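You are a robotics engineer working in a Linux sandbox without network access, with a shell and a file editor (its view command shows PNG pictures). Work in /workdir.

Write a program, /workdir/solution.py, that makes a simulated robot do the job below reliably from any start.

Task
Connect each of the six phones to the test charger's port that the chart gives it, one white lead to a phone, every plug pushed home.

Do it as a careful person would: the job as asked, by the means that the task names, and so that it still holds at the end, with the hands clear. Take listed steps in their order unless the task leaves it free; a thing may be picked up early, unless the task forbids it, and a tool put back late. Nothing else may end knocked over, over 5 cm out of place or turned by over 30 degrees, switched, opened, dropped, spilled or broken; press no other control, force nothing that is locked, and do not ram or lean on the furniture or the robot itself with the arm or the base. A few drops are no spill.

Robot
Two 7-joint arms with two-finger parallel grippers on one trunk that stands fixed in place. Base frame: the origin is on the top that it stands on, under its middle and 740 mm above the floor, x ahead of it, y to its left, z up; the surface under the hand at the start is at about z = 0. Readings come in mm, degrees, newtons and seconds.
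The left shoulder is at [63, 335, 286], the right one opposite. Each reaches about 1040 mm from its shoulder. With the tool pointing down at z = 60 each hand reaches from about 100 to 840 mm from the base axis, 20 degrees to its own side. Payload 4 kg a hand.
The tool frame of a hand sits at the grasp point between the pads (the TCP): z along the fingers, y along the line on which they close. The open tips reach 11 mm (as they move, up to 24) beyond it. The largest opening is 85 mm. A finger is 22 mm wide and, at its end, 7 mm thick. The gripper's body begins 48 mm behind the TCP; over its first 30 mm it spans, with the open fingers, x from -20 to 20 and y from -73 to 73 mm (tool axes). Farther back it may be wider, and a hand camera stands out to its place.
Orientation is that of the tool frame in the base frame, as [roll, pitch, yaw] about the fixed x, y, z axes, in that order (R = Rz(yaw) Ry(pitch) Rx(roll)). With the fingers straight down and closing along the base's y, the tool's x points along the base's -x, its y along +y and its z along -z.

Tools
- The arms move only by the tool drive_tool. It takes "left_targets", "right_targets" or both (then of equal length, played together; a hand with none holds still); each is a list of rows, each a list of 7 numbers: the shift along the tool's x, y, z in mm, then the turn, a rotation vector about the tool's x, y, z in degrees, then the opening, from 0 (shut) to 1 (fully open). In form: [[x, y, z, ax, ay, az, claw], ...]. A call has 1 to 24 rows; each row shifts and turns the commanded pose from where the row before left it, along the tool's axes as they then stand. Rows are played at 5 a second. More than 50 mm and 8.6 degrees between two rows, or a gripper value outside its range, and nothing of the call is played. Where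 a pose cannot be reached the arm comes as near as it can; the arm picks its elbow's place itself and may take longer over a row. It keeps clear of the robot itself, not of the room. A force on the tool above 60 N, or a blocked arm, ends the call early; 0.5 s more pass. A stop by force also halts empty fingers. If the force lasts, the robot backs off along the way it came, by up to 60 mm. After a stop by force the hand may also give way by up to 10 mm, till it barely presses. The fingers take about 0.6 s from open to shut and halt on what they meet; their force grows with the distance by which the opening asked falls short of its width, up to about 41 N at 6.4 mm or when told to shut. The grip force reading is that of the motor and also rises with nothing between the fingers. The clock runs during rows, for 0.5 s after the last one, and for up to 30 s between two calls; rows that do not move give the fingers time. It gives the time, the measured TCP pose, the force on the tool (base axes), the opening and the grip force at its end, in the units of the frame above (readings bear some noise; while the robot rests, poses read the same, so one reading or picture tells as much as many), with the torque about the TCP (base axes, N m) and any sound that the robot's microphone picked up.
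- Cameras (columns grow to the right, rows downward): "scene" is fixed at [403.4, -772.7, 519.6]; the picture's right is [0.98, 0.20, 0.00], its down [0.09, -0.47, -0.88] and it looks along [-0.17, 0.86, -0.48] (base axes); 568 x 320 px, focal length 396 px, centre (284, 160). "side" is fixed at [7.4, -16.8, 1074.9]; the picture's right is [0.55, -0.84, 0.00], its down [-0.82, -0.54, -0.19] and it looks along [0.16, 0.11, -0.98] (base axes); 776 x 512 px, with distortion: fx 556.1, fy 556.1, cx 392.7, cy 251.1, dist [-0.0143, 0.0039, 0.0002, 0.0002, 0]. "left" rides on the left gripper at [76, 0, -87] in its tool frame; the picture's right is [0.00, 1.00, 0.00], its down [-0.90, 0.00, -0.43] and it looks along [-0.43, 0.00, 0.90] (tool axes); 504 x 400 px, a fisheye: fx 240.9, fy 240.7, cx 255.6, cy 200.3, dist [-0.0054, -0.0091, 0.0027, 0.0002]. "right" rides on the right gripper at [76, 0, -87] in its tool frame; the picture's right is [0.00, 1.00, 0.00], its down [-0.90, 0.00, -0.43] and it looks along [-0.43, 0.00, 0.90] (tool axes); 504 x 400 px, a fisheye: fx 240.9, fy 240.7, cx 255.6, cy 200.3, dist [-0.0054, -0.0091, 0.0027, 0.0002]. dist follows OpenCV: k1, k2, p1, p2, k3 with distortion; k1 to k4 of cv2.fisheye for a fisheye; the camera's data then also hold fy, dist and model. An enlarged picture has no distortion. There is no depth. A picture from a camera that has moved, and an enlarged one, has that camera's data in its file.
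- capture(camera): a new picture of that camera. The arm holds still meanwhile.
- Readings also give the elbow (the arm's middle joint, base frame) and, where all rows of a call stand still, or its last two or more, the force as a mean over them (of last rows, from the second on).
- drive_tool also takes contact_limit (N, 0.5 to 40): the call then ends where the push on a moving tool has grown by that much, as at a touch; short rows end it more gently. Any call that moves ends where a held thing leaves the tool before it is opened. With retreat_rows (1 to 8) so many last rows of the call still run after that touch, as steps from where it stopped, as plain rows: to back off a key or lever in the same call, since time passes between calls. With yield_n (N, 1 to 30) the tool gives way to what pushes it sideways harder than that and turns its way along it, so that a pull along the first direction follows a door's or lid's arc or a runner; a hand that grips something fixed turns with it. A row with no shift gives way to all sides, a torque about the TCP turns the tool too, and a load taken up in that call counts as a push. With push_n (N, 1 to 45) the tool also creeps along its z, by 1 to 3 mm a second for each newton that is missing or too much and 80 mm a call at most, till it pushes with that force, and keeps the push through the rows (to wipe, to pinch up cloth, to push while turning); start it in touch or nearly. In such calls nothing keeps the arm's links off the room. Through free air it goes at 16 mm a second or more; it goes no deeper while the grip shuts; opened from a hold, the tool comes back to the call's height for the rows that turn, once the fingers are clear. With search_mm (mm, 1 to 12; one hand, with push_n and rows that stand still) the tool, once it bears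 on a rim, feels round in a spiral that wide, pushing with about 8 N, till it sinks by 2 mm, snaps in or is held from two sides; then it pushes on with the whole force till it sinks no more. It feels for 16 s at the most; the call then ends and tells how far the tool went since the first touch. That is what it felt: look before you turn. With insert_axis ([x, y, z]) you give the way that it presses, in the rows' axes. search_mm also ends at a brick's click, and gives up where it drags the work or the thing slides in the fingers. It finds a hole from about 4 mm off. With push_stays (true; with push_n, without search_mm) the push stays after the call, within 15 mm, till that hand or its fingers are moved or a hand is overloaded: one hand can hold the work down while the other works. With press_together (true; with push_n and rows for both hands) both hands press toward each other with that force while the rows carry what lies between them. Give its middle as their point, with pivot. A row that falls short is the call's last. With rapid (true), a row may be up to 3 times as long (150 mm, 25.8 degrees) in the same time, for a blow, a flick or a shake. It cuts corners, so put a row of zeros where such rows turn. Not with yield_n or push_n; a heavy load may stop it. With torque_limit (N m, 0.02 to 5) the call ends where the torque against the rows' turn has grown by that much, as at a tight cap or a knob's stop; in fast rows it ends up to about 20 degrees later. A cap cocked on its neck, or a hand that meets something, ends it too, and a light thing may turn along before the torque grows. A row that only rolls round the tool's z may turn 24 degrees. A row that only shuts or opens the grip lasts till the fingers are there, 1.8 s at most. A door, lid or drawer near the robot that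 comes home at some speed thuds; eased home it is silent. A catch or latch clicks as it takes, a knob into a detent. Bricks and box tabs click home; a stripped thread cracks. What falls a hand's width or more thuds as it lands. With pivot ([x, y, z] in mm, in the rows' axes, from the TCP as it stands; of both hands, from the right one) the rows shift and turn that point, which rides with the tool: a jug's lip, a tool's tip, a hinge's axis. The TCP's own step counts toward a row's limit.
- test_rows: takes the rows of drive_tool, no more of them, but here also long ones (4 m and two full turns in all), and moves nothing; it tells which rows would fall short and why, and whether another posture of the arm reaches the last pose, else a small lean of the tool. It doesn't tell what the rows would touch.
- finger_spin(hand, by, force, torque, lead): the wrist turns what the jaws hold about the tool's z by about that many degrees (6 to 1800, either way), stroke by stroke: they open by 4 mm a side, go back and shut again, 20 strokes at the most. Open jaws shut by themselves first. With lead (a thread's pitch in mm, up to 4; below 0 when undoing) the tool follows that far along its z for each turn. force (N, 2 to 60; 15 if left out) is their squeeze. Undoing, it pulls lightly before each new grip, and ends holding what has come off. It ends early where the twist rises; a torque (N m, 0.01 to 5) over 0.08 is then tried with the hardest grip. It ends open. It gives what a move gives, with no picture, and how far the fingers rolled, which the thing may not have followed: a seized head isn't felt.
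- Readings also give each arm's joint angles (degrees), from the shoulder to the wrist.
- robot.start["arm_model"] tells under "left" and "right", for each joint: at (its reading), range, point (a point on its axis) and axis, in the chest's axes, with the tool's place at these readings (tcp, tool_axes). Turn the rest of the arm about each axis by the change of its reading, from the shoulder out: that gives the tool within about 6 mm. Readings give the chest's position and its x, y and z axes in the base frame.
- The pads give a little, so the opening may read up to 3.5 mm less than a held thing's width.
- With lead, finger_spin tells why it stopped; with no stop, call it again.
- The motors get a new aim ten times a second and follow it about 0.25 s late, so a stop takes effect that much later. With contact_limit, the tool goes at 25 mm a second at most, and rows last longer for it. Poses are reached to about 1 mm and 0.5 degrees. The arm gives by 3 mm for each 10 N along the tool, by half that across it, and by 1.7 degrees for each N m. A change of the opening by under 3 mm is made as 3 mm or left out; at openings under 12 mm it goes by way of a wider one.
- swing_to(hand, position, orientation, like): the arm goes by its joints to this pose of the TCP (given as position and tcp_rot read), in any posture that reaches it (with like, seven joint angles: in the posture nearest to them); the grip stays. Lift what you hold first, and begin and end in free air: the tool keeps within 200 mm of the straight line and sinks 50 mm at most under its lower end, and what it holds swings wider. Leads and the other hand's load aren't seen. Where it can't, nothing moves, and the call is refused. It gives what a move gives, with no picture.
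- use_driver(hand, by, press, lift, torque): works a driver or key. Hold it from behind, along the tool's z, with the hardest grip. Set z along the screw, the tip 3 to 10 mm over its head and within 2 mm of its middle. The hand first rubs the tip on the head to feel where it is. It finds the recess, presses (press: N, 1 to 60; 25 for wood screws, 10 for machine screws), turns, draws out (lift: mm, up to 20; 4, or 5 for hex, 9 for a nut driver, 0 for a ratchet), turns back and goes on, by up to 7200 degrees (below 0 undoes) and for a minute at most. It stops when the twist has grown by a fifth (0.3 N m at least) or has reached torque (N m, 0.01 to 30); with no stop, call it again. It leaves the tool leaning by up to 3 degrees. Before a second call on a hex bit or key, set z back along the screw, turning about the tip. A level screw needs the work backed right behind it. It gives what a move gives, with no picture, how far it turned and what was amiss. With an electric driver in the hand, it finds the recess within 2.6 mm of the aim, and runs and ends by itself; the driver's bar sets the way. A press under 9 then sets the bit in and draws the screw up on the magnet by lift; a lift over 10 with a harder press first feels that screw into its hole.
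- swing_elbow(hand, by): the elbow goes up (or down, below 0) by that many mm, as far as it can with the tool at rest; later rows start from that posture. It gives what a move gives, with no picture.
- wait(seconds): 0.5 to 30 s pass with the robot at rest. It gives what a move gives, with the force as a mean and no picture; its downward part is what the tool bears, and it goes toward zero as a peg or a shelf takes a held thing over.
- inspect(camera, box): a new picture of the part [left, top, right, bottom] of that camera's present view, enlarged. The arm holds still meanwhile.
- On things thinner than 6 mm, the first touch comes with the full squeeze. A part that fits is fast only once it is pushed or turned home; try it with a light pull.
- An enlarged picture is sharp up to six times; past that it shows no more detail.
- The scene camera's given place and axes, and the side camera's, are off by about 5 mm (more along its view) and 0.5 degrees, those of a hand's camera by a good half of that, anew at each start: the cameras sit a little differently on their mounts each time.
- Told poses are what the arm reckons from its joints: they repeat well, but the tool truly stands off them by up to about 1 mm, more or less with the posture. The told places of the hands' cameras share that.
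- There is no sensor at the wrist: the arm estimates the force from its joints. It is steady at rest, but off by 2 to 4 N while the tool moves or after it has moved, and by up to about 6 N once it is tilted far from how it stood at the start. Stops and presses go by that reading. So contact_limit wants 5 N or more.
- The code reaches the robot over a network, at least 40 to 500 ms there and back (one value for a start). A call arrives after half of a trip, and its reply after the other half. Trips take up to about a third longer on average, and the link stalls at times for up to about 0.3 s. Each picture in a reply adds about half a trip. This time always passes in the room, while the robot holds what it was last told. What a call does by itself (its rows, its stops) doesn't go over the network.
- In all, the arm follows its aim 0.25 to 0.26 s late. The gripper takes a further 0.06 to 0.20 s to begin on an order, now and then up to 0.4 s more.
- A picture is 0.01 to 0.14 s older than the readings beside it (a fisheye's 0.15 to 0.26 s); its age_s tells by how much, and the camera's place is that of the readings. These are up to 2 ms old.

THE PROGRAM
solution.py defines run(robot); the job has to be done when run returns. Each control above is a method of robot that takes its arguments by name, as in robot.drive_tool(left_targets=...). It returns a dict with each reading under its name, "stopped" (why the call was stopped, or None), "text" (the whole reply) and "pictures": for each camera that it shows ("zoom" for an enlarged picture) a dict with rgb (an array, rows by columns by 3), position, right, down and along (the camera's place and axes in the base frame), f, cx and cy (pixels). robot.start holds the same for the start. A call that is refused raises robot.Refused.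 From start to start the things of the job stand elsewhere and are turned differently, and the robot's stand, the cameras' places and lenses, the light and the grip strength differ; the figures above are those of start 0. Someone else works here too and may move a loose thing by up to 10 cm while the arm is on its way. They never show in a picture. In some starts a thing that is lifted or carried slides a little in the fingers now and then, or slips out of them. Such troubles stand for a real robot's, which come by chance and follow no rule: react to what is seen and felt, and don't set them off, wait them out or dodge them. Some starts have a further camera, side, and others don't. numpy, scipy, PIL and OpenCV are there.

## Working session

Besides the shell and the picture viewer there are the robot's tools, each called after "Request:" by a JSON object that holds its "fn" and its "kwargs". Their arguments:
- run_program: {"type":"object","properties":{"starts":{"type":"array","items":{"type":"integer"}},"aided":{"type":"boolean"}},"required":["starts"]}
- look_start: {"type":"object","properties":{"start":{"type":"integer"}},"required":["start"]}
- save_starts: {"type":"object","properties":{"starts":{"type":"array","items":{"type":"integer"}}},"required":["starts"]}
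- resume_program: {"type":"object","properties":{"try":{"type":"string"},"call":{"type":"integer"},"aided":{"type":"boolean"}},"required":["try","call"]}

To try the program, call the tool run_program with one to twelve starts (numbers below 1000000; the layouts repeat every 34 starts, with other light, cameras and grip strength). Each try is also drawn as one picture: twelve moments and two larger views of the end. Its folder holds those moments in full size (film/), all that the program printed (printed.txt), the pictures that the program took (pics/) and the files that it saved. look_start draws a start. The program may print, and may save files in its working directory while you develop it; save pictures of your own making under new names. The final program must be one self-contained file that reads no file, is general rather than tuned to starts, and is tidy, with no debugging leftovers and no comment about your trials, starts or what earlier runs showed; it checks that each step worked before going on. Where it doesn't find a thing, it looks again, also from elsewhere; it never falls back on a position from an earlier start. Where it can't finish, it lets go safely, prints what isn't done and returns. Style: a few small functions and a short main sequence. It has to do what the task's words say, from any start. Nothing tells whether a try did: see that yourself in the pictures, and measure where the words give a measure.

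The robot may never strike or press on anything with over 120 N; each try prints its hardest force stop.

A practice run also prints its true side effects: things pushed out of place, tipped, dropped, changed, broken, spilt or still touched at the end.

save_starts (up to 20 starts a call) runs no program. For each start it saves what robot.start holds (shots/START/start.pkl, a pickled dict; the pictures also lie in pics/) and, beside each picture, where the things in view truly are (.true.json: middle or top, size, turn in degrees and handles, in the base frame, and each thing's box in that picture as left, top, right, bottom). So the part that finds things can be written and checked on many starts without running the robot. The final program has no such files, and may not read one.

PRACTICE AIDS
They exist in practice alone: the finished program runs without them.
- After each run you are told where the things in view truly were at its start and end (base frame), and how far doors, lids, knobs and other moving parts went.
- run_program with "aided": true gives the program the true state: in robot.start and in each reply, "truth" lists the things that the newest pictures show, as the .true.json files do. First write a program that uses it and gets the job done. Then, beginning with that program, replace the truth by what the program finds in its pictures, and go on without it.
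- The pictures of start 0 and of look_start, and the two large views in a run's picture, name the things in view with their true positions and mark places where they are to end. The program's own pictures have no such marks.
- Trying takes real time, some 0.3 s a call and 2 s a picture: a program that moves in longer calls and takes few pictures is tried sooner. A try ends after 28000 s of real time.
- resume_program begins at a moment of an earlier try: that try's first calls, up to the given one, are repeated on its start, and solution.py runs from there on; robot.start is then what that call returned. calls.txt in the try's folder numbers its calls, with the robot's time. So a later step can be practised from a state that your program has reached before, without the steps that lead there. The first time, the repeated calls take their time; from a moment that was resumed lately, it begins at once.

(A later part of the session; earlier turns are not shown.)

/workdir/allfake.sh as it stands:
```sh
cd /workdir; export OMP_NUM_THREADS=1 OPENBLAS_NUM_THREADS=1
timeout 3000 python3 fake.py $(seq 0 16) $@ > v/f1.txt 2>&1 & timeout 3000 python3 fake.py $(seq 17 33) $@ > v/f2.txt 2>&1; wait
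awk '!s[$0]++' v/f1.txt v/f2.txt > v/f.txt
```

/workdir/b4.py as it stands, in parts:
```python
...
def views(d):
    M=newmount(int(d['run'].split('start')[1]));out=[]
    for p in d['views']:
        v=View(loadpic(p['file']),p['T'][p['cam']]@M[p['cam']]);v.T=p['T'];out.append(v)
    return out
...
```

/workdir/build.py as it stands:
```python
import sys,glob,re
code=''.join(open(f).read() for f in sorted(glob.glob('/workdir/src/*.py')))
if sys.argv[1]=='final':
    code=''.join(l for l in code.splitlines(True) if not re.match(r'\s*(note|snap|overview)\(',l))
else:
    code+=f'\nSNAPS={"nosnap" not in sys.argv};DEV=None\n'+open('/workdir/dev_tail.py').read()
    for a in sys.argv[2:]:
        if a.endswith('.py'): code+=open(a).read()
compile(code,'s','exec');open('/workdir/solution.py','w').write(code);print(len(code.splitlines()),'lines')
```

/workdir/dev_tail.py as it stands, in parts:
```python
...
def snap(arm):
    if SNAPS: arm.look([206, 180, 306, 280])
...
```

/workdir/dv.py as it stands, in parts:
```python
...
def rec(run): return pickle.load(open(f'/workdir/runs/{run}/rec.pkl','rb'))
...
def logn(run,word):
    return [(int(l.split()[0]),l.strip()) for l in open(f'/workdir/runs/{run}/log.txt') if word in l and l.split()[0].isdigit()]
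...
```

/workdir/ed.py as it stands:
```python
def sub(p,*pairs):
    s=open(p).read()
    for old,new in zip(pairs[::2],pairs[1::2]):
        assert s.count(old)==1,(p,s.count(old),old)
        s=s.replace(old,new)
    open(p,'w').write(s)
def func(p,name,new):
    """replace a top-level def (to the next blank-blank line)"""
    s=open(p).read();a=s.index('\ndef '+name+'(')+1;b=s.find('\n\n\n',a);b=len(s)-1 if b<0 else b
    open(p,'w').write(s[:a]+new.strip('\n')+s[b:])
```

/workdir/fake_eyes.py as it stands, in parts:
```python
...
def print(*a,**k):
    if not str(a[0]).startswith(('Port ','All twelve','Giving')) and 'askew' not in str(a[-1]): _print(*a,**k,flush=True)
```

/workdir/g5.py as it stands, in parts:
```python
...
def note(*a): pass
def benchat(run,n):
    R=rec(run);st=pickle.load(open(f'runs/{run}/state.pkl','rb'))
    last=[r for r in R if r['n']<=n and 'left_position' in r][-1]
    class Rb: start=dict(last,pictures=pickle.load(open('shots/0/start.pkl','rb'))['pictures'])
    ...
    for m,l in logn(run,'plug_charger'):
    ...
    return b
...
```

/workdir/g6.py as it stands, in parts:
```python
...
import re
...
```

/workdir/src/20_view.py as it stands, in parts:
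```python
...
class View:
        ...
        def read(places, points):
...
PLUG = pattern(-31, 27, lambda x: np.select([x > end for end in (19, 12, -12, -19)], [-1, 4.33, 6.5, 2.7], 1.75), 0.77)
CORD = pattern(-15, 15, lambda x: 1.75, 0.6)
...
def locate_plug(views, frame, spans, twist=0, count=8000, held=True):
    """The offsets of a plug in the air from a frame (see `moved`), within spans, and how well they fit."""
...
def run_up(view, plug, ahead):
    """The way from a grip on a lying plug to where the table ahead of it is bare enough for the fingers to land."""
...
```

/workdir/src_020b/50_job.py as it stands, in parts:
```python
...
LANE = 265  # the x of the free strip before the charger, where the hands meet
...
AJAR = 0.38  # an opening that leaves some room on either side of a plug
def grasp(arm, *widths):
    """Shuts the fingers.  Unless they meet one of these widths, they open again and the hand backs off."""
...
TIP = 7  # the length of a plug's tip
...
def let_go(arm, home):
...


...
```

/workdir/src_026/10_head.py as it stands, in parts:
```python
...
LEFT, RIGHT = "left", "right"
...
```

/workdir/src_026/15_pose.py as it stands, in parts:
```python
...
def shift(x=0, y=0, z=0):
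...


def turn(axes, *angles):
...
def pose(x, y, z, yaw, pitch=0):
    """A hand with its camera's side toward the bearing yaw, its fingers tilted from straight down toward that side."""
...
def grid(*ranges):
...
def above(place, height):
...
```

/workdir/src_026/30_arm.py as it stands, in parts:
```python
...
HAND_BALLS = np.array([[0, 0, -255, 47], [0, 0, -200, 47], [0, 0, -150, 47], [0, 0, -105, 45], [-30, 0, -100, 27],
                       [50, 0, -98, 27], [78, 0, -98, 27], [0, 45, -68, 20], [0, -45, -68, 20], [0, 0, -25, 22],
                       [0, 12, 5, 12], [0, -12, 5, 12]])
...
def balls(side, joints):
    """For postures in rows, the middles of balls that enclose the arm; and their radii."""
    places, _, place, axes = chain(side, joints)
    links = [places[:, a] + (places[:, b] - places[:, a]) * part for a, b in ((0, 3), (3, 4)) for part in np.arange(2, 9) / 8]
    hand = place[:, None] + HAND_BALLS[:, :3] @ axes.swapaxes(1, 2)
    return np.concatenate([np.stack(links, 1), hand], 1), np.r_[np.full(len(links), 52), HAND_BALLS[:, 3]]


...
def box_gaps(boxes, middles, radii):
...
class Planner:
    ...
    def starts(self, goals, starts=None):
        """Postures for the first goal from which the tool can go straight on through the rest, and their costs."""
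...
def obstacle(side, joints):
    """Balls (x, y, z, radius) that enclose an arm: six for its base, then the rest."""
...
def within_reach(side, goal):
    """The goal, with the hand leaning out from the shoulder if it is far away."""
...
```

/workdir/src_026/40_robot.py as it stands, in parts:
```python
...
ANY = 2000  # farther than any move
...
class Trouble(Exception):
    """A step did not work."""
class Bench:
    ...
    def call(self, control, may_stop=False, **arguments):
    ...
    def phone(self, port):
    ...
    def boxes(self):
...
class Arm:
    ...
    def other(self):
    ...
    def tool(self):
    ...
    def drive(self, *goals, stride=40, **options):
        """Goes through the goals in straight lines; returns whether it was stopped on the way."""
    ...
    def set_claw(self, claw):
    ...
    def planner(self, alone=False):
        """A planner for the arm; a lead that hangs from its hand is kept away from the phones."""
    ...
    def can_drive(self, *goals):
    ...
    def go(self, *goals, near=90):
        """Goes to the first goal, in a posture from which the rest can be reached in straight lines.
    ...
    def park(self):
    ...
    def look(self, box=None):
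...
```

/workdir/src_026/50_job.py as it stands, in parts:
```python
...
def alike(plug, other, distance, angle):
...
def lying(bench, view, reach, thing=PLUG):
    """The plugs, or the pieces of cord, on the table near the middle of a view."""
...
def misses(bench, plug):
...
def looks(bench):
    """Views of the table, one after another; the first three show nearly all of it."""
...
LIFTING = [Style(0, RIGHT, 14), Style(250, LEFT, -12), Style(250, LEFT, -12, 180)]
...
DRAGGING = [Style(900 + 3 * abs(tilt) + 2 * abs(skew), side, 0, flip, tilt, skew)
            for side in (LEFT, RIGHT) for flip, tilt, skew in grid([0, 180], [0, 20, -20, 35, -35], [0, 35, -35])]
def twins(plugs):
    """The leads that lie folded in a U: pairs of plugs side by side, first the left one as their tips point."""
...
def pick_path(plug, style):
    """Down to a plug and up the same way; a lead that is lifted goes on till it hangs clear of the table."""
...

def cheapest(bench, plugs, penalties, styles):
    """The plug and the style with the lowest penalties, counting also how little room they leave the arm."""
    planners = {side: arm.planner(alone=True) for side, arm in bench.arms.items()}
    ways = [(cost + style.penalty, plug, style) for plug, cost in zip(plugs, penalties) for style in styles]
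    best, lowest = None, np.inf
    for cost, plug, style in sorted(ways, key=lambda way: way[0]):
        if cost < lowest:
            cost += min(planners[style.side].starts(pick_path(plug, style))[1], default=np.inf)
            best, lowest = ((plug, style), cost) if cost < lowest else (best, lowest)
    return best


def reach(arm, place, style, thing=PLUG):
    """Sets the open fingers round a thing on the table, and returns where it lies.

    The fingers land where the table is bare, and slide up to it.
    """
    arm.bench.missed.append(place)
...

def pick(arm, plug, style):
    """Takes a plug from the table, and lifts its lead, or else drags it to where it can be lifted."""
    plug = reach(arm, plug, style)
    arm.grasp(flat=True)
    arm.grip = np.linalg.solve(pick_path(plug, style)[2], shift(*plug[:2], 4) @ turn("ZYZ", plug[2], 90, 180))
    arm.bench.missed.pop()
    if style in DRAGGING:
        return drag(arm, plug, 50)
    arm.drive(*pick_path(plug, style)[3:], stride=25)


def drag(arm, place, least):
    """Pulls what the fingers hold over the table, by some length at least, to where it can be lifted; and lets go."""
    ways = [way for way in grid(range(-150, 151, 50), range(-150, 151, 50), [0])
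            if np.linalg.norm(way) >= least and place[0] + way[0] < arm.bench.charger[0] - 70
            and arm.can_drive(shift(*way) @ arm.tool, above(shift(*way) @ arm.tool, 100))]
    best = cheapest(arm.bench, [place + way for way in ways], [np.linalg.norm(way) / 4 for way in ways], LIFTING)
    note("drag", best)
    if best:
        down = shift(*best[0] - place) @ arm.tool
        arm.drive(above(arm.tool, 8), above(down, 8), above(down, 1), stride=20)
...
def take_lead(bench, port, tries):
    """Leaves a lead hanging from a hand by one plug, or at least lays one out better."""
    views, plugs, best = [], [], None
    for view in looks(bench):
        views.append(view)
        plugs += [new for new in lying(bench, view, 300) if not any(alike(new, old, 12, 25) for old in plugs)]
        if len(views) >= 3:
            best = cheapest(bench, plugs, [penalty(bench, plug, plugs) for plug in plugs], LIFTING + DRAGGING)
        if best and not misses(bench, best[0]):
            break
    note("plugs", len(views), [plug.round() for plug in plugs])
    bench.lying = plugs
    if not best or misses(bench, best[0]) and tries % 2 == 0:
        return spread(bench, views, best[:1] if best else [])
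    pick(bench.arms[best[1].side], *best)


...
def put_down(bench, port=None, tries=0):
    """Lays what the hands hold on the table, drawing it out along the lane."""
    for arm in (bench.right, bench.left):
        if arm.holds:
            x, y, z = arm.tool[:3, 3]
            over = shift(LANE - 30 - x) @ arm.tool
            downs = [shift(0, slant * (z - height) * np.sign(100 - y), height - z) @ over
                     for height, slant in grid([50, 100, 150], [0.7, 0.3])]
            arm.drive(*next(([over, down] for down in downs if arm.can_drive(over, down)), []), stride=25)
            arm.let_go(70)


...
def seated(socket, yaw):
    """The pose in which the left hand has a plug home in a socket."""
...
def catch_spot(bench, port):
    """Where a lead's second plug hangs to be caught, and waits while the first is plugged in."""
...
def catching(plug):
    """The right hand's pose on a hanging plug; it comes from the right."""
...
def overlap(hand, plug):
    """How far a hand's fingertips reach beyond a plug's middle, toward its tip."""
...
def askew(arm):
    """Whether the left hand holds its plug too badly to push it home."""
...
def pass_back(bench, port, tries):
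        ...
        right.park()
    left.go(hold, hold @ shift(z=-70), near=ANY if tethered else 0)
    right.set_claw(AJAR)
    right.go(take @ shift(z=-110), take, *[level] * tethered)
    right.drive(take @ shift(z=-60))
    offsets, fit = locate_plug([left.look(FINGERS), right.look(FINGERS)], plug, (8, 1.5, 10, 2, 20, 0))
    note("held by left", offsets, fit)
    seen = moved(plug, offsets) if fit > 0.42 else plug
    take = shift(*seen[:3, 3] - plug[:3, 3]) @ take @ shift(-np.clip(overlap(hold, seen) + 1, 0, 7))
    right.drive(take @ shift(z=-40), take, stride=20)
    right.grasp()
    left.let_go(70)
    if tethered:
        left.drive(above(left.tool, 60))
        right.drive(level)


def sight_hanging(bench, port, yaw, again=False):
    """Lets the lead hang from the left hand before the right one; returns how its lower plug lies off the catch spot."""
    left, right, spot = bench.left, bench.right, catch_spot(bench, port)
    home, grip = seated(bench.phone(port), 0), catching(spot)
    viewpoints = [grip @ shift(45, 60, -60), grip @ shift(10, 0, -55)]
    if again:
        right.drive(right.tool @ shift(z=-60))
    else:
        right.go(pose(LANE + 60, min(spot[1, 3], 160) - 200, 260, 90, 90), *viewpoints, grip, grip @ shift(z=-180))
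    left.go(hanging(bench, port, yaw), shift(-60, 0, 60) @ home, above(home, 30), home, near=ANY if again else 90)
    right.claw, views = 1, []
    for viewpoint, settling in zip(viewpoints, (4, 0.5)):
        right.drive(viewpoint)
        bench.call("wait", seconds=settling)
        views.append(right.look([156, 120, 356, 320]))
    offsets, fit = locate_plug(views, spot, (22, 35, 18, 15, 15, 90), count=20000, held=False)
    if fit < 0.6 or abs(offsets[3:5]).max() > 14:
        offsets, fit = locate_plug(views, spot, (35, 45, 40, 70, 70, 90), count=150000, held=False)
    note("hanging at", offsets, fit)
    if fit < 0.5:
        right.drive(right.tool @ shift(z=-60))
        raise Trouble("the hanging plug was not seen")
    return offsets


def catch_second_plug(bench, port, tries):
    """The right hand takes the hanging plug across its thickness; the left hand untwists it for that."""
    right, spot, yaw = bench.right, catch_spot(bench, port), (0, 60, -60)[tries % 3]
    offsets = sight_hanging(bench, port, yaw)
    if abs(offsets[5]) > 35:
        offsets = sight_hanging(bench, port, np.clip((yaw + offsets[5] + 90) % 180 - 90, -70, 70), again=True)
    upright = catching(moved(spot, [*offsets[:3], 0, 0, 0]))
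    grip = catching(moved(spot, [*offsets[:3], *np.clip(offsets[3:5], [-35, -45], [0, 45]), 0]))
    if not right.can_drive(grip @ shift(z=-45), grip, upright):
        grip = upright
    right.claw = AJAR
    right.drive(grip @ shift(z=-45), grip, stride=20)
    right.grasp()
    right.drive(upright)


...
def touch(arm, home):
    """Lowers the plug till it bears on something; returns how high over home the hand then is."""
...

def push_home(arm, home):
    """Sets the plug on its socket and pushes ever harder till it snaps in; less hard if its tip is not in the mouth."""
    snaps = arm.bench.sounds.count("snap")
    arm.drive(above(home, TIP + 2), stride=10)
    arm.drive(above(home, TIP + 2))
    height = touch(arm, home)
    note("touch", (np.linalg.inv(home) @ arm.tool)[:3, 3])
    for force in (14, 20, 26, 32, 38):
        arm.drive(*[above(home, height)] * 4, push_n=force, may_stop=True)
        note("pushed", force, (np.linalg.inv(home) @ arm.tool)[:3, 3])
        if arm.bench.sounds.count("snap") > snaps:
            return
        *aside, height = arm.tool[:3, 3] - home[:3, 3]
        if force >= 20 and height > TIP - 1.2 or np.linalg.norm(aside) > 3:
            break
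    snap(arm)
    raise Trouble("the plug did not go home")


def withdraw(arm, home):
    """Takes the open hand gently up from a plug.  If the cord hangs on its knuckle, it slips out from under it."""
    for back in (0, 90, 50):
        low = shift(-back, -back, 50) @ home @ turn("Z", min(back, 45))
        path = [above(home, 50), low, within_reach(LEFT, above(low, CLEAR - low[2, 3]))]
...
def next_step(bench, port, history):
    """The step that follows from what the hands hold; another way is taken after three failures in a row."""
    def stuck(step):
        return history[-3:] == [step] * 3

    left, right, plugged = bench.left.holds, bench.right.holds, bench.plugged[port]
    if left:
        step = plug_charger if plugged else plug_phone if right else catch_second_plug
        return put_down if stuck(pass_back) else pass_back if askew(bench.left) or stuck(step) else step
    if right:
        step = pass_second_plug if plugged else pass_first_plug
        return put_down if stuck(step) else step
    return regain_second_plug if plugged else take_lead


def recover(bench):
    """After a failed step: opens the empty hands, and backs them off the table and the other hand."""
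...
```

```bash
cd /workdir && python3 - <<'E'
from ed import *
sub('src/30_arm.py','((0, 3), (3, 4))','((0, 3), (3, 5))')
E
cat > g8.py <<'E'
exec(open('g5.py').read().split('\nif __name__')[0])
import collections
out=[]
for run in sorted(glob.glob('runs/02[46]_start*')):
    run=run[5:];b=benchat(run,20);boxes=b.boxes()[0];steps_=logn(run,' --- ');worst={}
    for r in rec(run):
        if 'left_position' not in r: continue
        q={h:np.array(r[h+'_joint angles']) for h in(LEFT,RIGHT)}
        st=[l.split()[-1] for n,l in steps_ if n<r['n']];st=st[-1] if st else 'survey'
        for h,o in((LEFT,RIGHT),(RIGHT,LEFT)):
            m,rad=balls(h,q[h][None]);m,rad=m[:,7:14],rad[7:14]
            g=box_gaps(boxes,m,rad).min();O=obstacle(o,q[o]);a=(np.linalg.norm(m[0][:,None]-O[:,:3],axis=2)-O[:,3]-rad[:,None]).min()
            for k,v in(('box',g),('arm',a)):
                if v<worst.get((h,k),(25,))[0]: worst[h,k]=(round(v),r['n'],st)
    if worst: print(run,worst)
E
python3 g8.py; cat fake_eyes.py
```

```text
024_start10 {('right', 'box'): (13, 582, 'pass_second_plug')}
024_start12 {('right', 'box'): (6, 504, 'pass_second_plug')}
024_start13 {('left', 'box'): (24, 185, 'take_lead'), ('right', 'box'): (16, 384, 'catch_second_plug')}
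024_start19 {('right', 'box'): (13, 333, 'catch_second_plug'), ('left', 'box'): (13, 1111, 'take_lead')}
024_start2 {('right', 'box'): (13, 423, 'catch_second_plug')}
024_start20 {('right', 'box'): (10, 434, 'pass_second_plug')}
024_start21 {('right', 'box'): (13, 362, 'catch_second_plug')}
024_start22 {('left', 'box'): (6, 185, 'take_lead'), ('right', 'box'): (10, 471, 'catch_second_plug')}
024_start23 {('right', 'box'): (12, 547, 'pass_second_plug'), ('left', 'box'): (17, 507, 'pass_first_plug')}
024_start24 {('right', 'box'): (13, 313, 'catch_second_plug'), ('left', 'box'): (20, 352, 'pass_second_plug')}
024_start7 {('right', 'box'): (11, 534, 'pass_second_plug')}
024_start9 {('right', 'box'): (3, 412, 'catch_second_plug')}
026_start12 {('right', 'box'): (11, 333, 'catch_second_plug')}
026_start13 {('right', 'box'): (12, 499, 'take_lead'), ('left', 'box'): (-24, 655, 'take_lead')}
026_start19 {('right', 'box'): (10, 440, 'plug_phone'), ('left', 'box'): (14, 509, 'pass_first_plug')}
026_start22 {('right', 'box'): (13, 537, 'pass_second_plug')}
026_start26 {('right', 'box'): (13, 438, 'pass_second_plug')}
026_start27 {('right', 'box'): (11, 542, 'pass_second_plug'), ('left', 'box'): (19, 311, 'pass_first_plug')}
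026_start28 {('right', 'box'): (10, 421, 'catch_second_plug')}
026_start29 {('right', 'box'): (13, 398, 'plug_charger')}
026_start30 {('right', 'box'): (14, 596, 'pass_second_plug')}
026_start31 {('right', 'box'): (15, 314, 'catch_second_plug'), ('left', 'box'): (-9, 418, 'pass_first_plug')}
026_start32 {('right', 'box'): (12, 345, 'pass_back')}
026_start33 {('right', 'box'): (12, 544, 'catch_second_plug')}
camera_error=lambda v,t:(np.zeros(3),5)
find_phones=lambda v:(F.ph,2,None)
find_chart=lambda v,p:(1,None)
find_charger=lambda v,g,*a:(F.ch,2)
pair_up=lambda a,b:[1,0,3,2,5,4]
find_socket=lambda v,s,span:(s,1)
def find_lying(view,thing,*ranges):
    if not F.plugs: F.plugs=[np.array([235.,40,90]),np.array([277.,40,90])]
    return [p.copy() for p in F.plugs if all(lo<x<hi for x,(lo,hi) in zip(p,ranges))]
RND=np.random.default_rng(1)
def locate_plug(v,f,s,twist=0,count=0,held=1):
    if not MIX: return np.array([0,0,0,0,0,twist]),1
    if count: return RND.uniform(-1,1,6)*[15,25,12,30,30,90],1
    return RND.uniform(-1,1,6)*[5,0,3,0,10,0]+[0,0,0,0,0,twist+(RND.choice([-32,32]) if s[5] else 0)],1
find_held=lambda v,t,d:shift(z=d[2,3])@turn('Y',RND.choice([-18,18]) if MIX and RND.random()<.1 else 0)
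save_state=lambda *a:0
run_up=lambda v,p,a:np.zeros(3)
_print=print
def print(*a,**k):
    if not str(a[0]).startswith(('Port ','All twelve','Giving')) and 'askew' not in str(a[-1]): _print(*a,**k,flush=True)
```

```bash
cd /workdir && python3 - <<'E'
from ed import *
sub('src/30_arm.py','np.r_[np.full(len(links), 52), HAND_BALLS[:, 3]]','np.r_[[52] * 7, [47] * 7, HAND_BALLS[:, 3]]')
J='src/50_job.py'
func(J,'push_home','''
def push_home(arm, home):
    """Sets the plug on its socket and pushes ever harder till it snaps in; less hard if its tip is not in the mouth."""
    def push(force):
        arm.drive(*[above(home, arm.tool[2, 3] - home[2, 3])] * 4, push_n=force, may_stop=True)
        note("pushed", force, (np.linalg.inv(home) @ arm.tool)[:3, 3])
        return arm.bench.sounds.count("snap") > snaps

    snaps = arm.bench.sounds.count("snap")
    arm.drive(above(home, TIP + 2), stride=10)
    arm.drive(above(home, TIP + 2))
    touch(arm, home)
    note("touch", (np.linalg.inv(home) @ arm.tool)[:3, 3])
    for force in (14, 20, 26, 32, 38):
        if push(force):
            return
        *aside, height = arm.tool[:3, 3] - home[:3, 3]
        if force >= 20 and height > TIP - 1.2 or np.linalg.norm(aside) > 3:
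            break
    snap(arm)
    if not push(5):  # it may still go in while the push is eased
        raise Trouble("the plug did not go home")
''')
sub(J,'np.clip(overlap(hold, seen) + 1, 0, 7)','np.clip(overlap(hold, seen) + 1, 0, 14)')
func(J,'hanging','''
def hanging(bench, port, yaw, offsets=(0, 0, 0)):
    """The left hand's pose in which its lead hangs down to be caught, if its lower plug hangs off by so much."""
    return within_reach(LEFT, catch_spot(bench, port) @ turn("Z", -yaw) @ shift(*np.subtract([40, 0, -345], offsets)))
''')
func(J,'sight_hanging','''
def sight_hanging(bench, port, hand, again=False):
    """Lets the lead hang from the left hand before the right one; returns how its lower plug lies off the catch spot."""
    left, right, spot = bench.left, bench.right, catch_spot(bench, port)
    home, grip = seated(bench.phone(port), 0), catching(spot)
    viewpoints = [grip @ shift(45, 60, -60), grip @ shift(10, 0, -55)]
    if again:
        right.drive(right.tool @ shift(z=-60))
    else:
        right.go(pose(LANE + 60, min(spot[1, 3], 160) - 200, 260, 90, 90), *viewpoints, grip, grip @ shift(z=-180))
    left.go(hand, shift(-60, 0, 60) @ home, above(home, 30), home, near=ANY if again else 90)
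    right.claw, views = 1, []
    for viewpoint, settling in zip(viewpoints, (4, 0.5)):
        right.drive(viewpoint)
        bench.call("wait", seconds=settling)
        views.append(right.look([156, 120, 356, 320]))
    offsets, fit = locate_plug(views, spot, (22, 35, 18, 15, 15, 90), count=20000, held=False)
    if fit < 0.6 or abs(offsets[3:5]).max() > 14:
        offsets, fit = locate_plug(views, spot, (80, 80, 50, 60, 60, 90), count=400000, held=False)
    note("hanging at", offsets, fit)
    if fit < 0.56:
        right.drive(right.tool @ shift(z=-60))
        raise Trouble("the hanging plug was not seen")
    return offsets
''')
sub(J,'''    """The right hand takes the hanging plug across its thickness; the left hand untwists it for that."""''',
'''    """The right hand takes the hanging plug across its thickness; the left hand untwists and centres it for that."""''',
'''    offsets = sight_hanging(bench, port, yaw)
    if abs(offsets[5]) > 35:
        offsets = sight_hanging(bench, port, np.clip((yaw + offsets[5] + 90) % 180 - 90, -70, 70), again=True)
''','''    offsets = sight_hanging(bench, port, hanging(bench, port, yaw))
    if abs(offsets[5]) > 35 or np.linalg.norm(offsets[:3]) > 40:
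        untwisted = np.clip((yaw + offsets[5] + 90) % 180 - 90, -70, 70)
        offsets = sight_hanging(bench, port, hanging(bench, port, untwisted, turn("Z", yaw)[:3, :3] @ offsets[:3]), again=True)
''',
'''    for arm in (bench.right, bench.left):
        if arm.holds:
            x, y, z''','''    for arm in sorted([bench.right, bench.left], key=lambda arm: arm.holds):
        if not arm.holds:
            arm.park()
        else:
            x, y, z''',
'''        return put_down if stuck(pass_back) else pass_back if askew(bench.left) or stuck(step) else step
''','''        if stuck(pass_back) or stuck(step) and history.count(step) > 5:
            return put_down
        return pass_back if askew(bench.left) or stuck(step) else step
''')
E
python3 g6.py | tail -22
```

```text
378 13 628 [272.0, 226.0, 239.0] r 0.0
378 13 683 [272.0, 226.0, 239.0] r 0.0
378 13 1140 [272.0, 227.0, 239.0] r 0.0
379 12 220 [235.0, 120.0, 249.0] r 0.0
462 28 195 [270.0, 206.0, -73.0] r 0.0
467 19 778 [289.0, -129.0, 100.0] r 0.0
481 22 215 [239.0, 319.0, -59.0] r 0.0
494 19 730 [396.0, -216.0, 138.0] r 0.0
497 19 621 [395.0, -215.0, 138.0] r 0.0
568 12 131 [267.0, 225.0, -94.0] r 0.0
573 30 114 [347.0, 418.0, -86.0] l 250.0
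618 19 226 [320.0, 49.0, -6.0] l 250.0
619 26 124 [305.0, 315.0, -66.0] r 0.0
627 19 196 [321.0, 53.0, -5.0] l 250.0
755 13 526 [342.0, 338.0, 58.0] r 1030.0
825 19 701 [398.0, 188.0, 124.0] r 960.0
878 13 610 [382.0, 350.0, 82.0] l 900.0
887 13 582 [382.0, 347.0, 82.0] l 900.0
896 13 711 [381.0, 345.0, 82.0] l 900.0
916 13 1168 [382.0, 341.0, 79.0] l 900.0
916 13 1013 [383.0, 341.0, 79.0] l 900.0
932 13 764 [382.0, 338.0, 79.0] l 900.0Traceback (most recent call last):
  File "/workdir/g6.py", line 15, in <module>
    for o in out[-30:]: print(round(o[0]),*o[1:])
                              ~~~~~^^^^^^
OverflowError: cannot convert float infinity to integer
```

```bash
cd /workdir && python3 - <<'E'
from ed import *
J='src/50_job.py'
sub(J,'''    for arm in sorted([bench.right, bench.left], key=lambda arm: arm.holds):
        if not arm.holds:
            arm.park()
        else:
''','''    for arm in (bench.right, bench.left):
        if arm.holds:
            if not arm.other.holds:
                arm.other.park()
''')
func(J,'cheapest','''
def cheapest(bench, plugs, penalties, styles):
    """The plug and the style with the lowest penalties, counting also how little room they leave the arm.

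    No way is taken that puts the hand right among the finished cords.
    """
    planners = {side: arm.planner(alone=True) for side, arm in bench.arms.items()}
    ways = [(cost + style.penalty + 400 * (style.side == LEFT and plug[1] < -200), plug, style)
            for plug, cost in zip(plugs, penalties) for style in styles]
    best, lowest = None, np.inf
    for cost, plug, style in sorted(ways, key=lambda way: way[0]):
        if cost < lowest:
            cramped = min(planners[style.side].starts(pick_path(plug, style))[1], default=np.inf)
            if cramped < min(lowest - cost, 680):
                best, lowest = (plug, style), cost + cramped
    return best
''')
func(J,'reach','''
def hover(arm, place, style, thing=PLUG):
    """Brings the open fingers over a thing on the table; returns a close view, and where the thing lies in it."""
    arm.bench.missed.append(place)
    path = pick_path(place, style)
    arm.other.park()
    arm.set_claw(AJAR)
    arm.go(*path)
    arm.drive(path[1], above(path[2], 60))
    view = arm.look()
    near = [other for other in lying(arm.bench, view, 150, thing) if alike(other, place, 15 if thing is PLUG else 30, 25)
            and arm.can_drive(*pick_path(other, style)[2:4])]
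    note("pick", place, near, tuple(style), *([run_up(view, near[0], style.ahead)] if near else []))
    if not near:
        arm.drive(*path[3:])
        raise Trouble("it no longer lies there")
    return view, near[0]
''')
func(J,'pick','''
def pick(arm, plug, style):
    """Takes a plug from the table, and lifts its lead, or else drags it to where it can be lifted.

    The fingers land where the table is bare, and slide up to the plug.
    """
    view, plug = hover(arm, plug, style)
    _, _, grip, *lift = pick_path(plug, style)
    landing = grip
    if style in LIFTING:
        arm.claw, landing = 0.26, shift(*run_up(view, plug, style.ahead)) @ grip
    arm.drive(above(landing, 15))
    arm.drive(landing, grip, stride=8)
    arm.grasp(flat=True)
    arm.grip = np.linalg.solve(grip, shift(*plug[:2], 4) @ turn("ZYZ", plug[2], 90, 180))
    arm.bench.missed.pop()
    if style in DRAGGING:
        return drag(arm, plug, 50)
    arm.drive(*lift, stride=25)
''')
func(J,'drag','''
def drag(arm, place, least, lift=8):
    """Lifts what the fingers hold a bit, draws it some way over the table to where it can be taken, and lets go."""
    def path(way):
        return [above(arm.tool, lift), above(shift(*way) @ arm.tool, 8), above(shift(*way) @ arm.tool, 1)]

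    ways = [way for way in grid(range(-150, 151, 50), range(-150, 151, 50), [0])
            if np.linalg.norm(way) >= least and place[0] + way[0] < arm.bench.charger[0] - 70
            and arm.can_drive(*path(way), above(path(way)[-1], 100))]
    best = cheapest(arm.bench, [place + way for way in ways], [np.linalg.norm(way) / 4 for way in ways], LIFTING)
    note("drag", best, lift)
    if best:
        arm.drive(*path(best[0] - place), stride=20)
    else:
        arm.bench.missed.append(place)
    arm.set_claw(AJAR)
    arm.drive(above(arm.tool, 100))
''')
func(J,'spread','''
def spread(bench, views, plugs, tries):
    """Pulls a lead aside by the topmost strand of its cord, to part plugs that lie too close to be seen or taken."""
    cords = [cord for view in views for cord in lying(bench, view, 300, CORD)]
    penalties = [500 * misses(bench, cord) + 600 * (sum(alike(cord, other, 15, 20) for other in cords) == 1)
                 + 2 * sum(np.linalg.norm(cord[:2] - plug[:2]) for plug in plugs) for cord in cords]
    best = cheapest(bench, cords, penalties, DRAGGING)
    if not best:
        raise Trouble("no lead was found within reach")
    arm = bench.arms[best[1].side]
    _, cord = hover(arm, *best, CORD)
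    for height in (21, 14, 7, 0):
        arm.set_claw(0.22)
        arm.drive(above(pick_path(cord, best[1])[2], height), stride=15)
        arm.set_claw(0)
        note("closed on cord", height, arm.read("opening"))
        if arm.read("opening") > 0.8:
            return drag(arm, cord, 120, 220 if tries % 2 and arm.can_drive(above(arm.tool, 220)) else 8)
    arm.let_go(100)
    raise Trouble("the cord was missed")
''')
sub(J,'return spread(bench, views, best[:1] if best else [])','return spread(bench, views, best[:1] if best else [], tries)')
E
python3 fake.py 13 19 -t
```

```text
  13 take_lead/pick/hover l swing room 3 (box1 ball13 at19) arm 490  [382. 443. 166.] [ -4.  44.  55. 101. -44.  93.  -2.]
   13 drag (array([ 231.,  338., -101.]), Style(penalty=0, side='right', ahead=14, flip=0, tilt=0, skew=0)) 8
13 [469. 192.   0.] [389. 180.   6.] 10 T 1021 cpu 74 l r lD r r r r
19 [466.  -7.  -0.] [389.  -9.   2.] 10 T 938 cpu 63 r r r r r r
```

```bash
cd /workdir && cat > x5.py <<'E'

def bunch(bench):
    plugs = []
    for k, view in zip(range(3), looks(bench)):
        plugs += [new for new in lying(bench, view, 300) if not any(alike(new, old, 12, 25) for old in plugs)]
    rnd = np.random.default_rng(int(bench.readings['clock'] * 10))
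    y0 = bench.phones[1]
    for a, b in twins(plugs):
        place = np.r_[(a[:2] + b[:2]) / 2 - rnd.uniform(130, 160) * turn('Z', a[2])[:2, 0], a[2]]
        best = cheapest(bench, [place], [0], [s for s in DRAGGING if not s.skew and not s.tilt])
        if not best: continue
        arm = bench.arms[best[1].side]; path = pick_path(*best)
        try:
            arm.other.park(); arm.set_claw(0.7); arm.go(*path); arm.drive(path[1], above(path[2], 3)); arm.set_claw(0)
            for k in range(40):
                to = np.array([rnd.uniform(170, 290), y0 + rnd.uniform(-280, 200)]); d = rnd.normal(size=2); d *= 130 / np.linalg.norm(d)
                top = shift(*to - arm.tool[:2, 3], 230) @ arm.tool @ turn('Z', rnd.uniform(-50, 50)); low = shift(*d, -rnd.uniform(130, 210)) @ top
                P = [above(arm.tool, 230), top, low, above(low, 100)]
                if low[0, 3] < 280 and arm.can_drive(*P):
                    note('BUNCH', arm.read('opening'), top[:3, 3], low[:3, 3]); arm.drive(*P[:3], stride=25); break
            arm.let_go(100)
        except (Trouble, bench.robot.Refused) as t:
            note('BUNCH trouble', t); arm.set_claw(AJAR); recover(bench)
    bench.left.park()
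_connect = connect
def connect(bench, port):
    if sum(bench.plugged) == 6: bunch(bench)
    _connect(bench, port)
_drag = drag
def drag(arm, place, least, lift=8):
    if least > 100:
        LIFTS.append(0)
        lift = 220 if (len(LIFTS) + int(arm.bench.charger[0])) % 2 and arm.can_drive(above(arm.tool, 220)) else 8
    _drag(arm, place, least, lift)
LIFTS = []
E
bash allfake.sh -t; cat v/f.txt | cut -c1-170 | head -90
```

```text
Still running in the background as job /tmp/bash_jobs.1000/5db2f41dd540 (pid 11210).
```

```bash
cd /workdir; grep -v -E "^[0-9]" v/f.txt | cut -c1-150 | head -70; grep -E "^[0-9]" v/f.txt | awk '{printf "%s:", $1; for(i=1;i<=NF;i++) if($i=="T") printf "%s/%s ", $(i+1), $(i+3)}'
```

```text
  0 take_lead/pick r rows room 1 (box10 ball21 at2) arm 294  [ 99. -54.  24.] [ 49.  41. -46. 137.  68.  30.  99.]
  0 take_lead/pick/grasp r rows room 1 (box10 ball21 at0) arm 295  [ 99. -54.  24.] [ 49.  41. -46. 137.  68.  30.  99.]
  1 plug_charger/plug_in/withdraw l rows room 177 (box8 ball21 at0) arm 310 LIMIT [393. 216. 290.] [ -5.   9. -29. 101.   4.  71. 166.]
   2 drag (array([208.,  73., -88.]), Style(penalty=0, side='right', ahead=14, flip=0, tilt=0, skew=0)) 8
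   3 drag (array([117., 660., -63.]), Style(penalty=250, side='left', ahead=-12, flip=0, tilt=0, skew=0)) 8
   5 drag (array([172., 178., -72.]), Style(penalty=0, side='right', ahead=14, flip=0, tilt=0, skew=0)) 8
  5 take_lead/pick/drag r rows room 30 (box8 ball21 at0) arm 9  [173. 176.  28.] [81. 59. -3. 66. 12. 73. 19.]
  5 take_lead/pick/drag r rows room 48 (box11 ball4 at0) arm 9  [173. 176.  28.] [81. 59. -3. 66. 12. 73. 19.]
  10 take_lead/pick l rows room 2 (box10 ball22 at1) arm 237  [130. -10.  24.] [  75.   36.   -5.  124.    8.   20. -132.]
  10 take_lead/pick/grasp l rows room 2 (box10 ball22 at1) arm 237  [130. -10.  24.] [  75.   36.   -5.  124.    8.   20. -132.]
   10 drag (array([180.,  40.,  80.]), Style(penalty=0, side='right', ahead=14, flip=0, tilt=0, skew=0)) 8
   11 drag (array([190., 259., -90.]), Style(penalty=0, side='right', ahead=14, flip=0, tilt=0, skew=0)) 8
   11 drag None 8
   11 drag (array([216., 534., -82.]), Style(penalty=250, side='left', ahead=-12, flip=0, tilt=0, skew=0)) 8
  11 take_lead/looks l swing room 10 (box1 ball13 at0) arm 576  [114. 531. 222.] [-23.  10.  57. 121.  -5.  71. -12.]
   11 drag (array([198., 258., -89.]), Style(penalty=0, side='right', ahead=14, flip=0, tilt=0, skew=0)) 8
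  12 survey l swing room 15 (box1 ball6 at0) arm 269  [520. 335. 520.] [ -7. -10.  -6.  93.  -2.  52.   2.]
  13 take_lead/pick/hover l swing room 3 (box1 ball13 at19) arm 490  [382. 443. 166.] [ -4.  44.  55. 101. -44.  93.  -2.]
   13 drag (array([ 231.,  338., -101.]), Style(penalty=0, side='right', ahead=14, flip=0, tilt=0, skew=0)) 8
   17 drag (array([85., 90., 90.]), Style(penalty=0, side='right', ahead=14, flip=0, tilt=0, skew=0)) 8
   18 drag (array([85., 90., 90.]), Style(penalty=0, side='right', ahead=14, flip=0, tilt=0, skew=0)) 8
   25 drag (array([132., 663., -73.]), Style(penalty=250, side='left', ahead=-12, flip=180, tilt=0, skew=0)) 8
0:962/55 1:979/61 2:987/75 3:1086/75 4:950/45 5:1008/53 6:969/57 7:937/58 8:936/49 9:976/52 10:1001/68 11:1184/95 12:930/64 13:1021/69 14:946/63 15:1033/54 16:961/44 17:1008/74 18:1015/71 19:938/55 20:983/62 21:935/40 22:981/37 23:933/50 24:944/51 25:1072/74 26:980/52 27:932/57 28:954/58 29:994/69 30:980/65 31:977/66 32:976/67 33:983/48 
```

```bash
cd /workdir; python3 build.py dev x5.py && cp -r src src_027 && python3 -c "import ast;ast.parse(open('solution.py').read())"
```

```text
1342 lines
```

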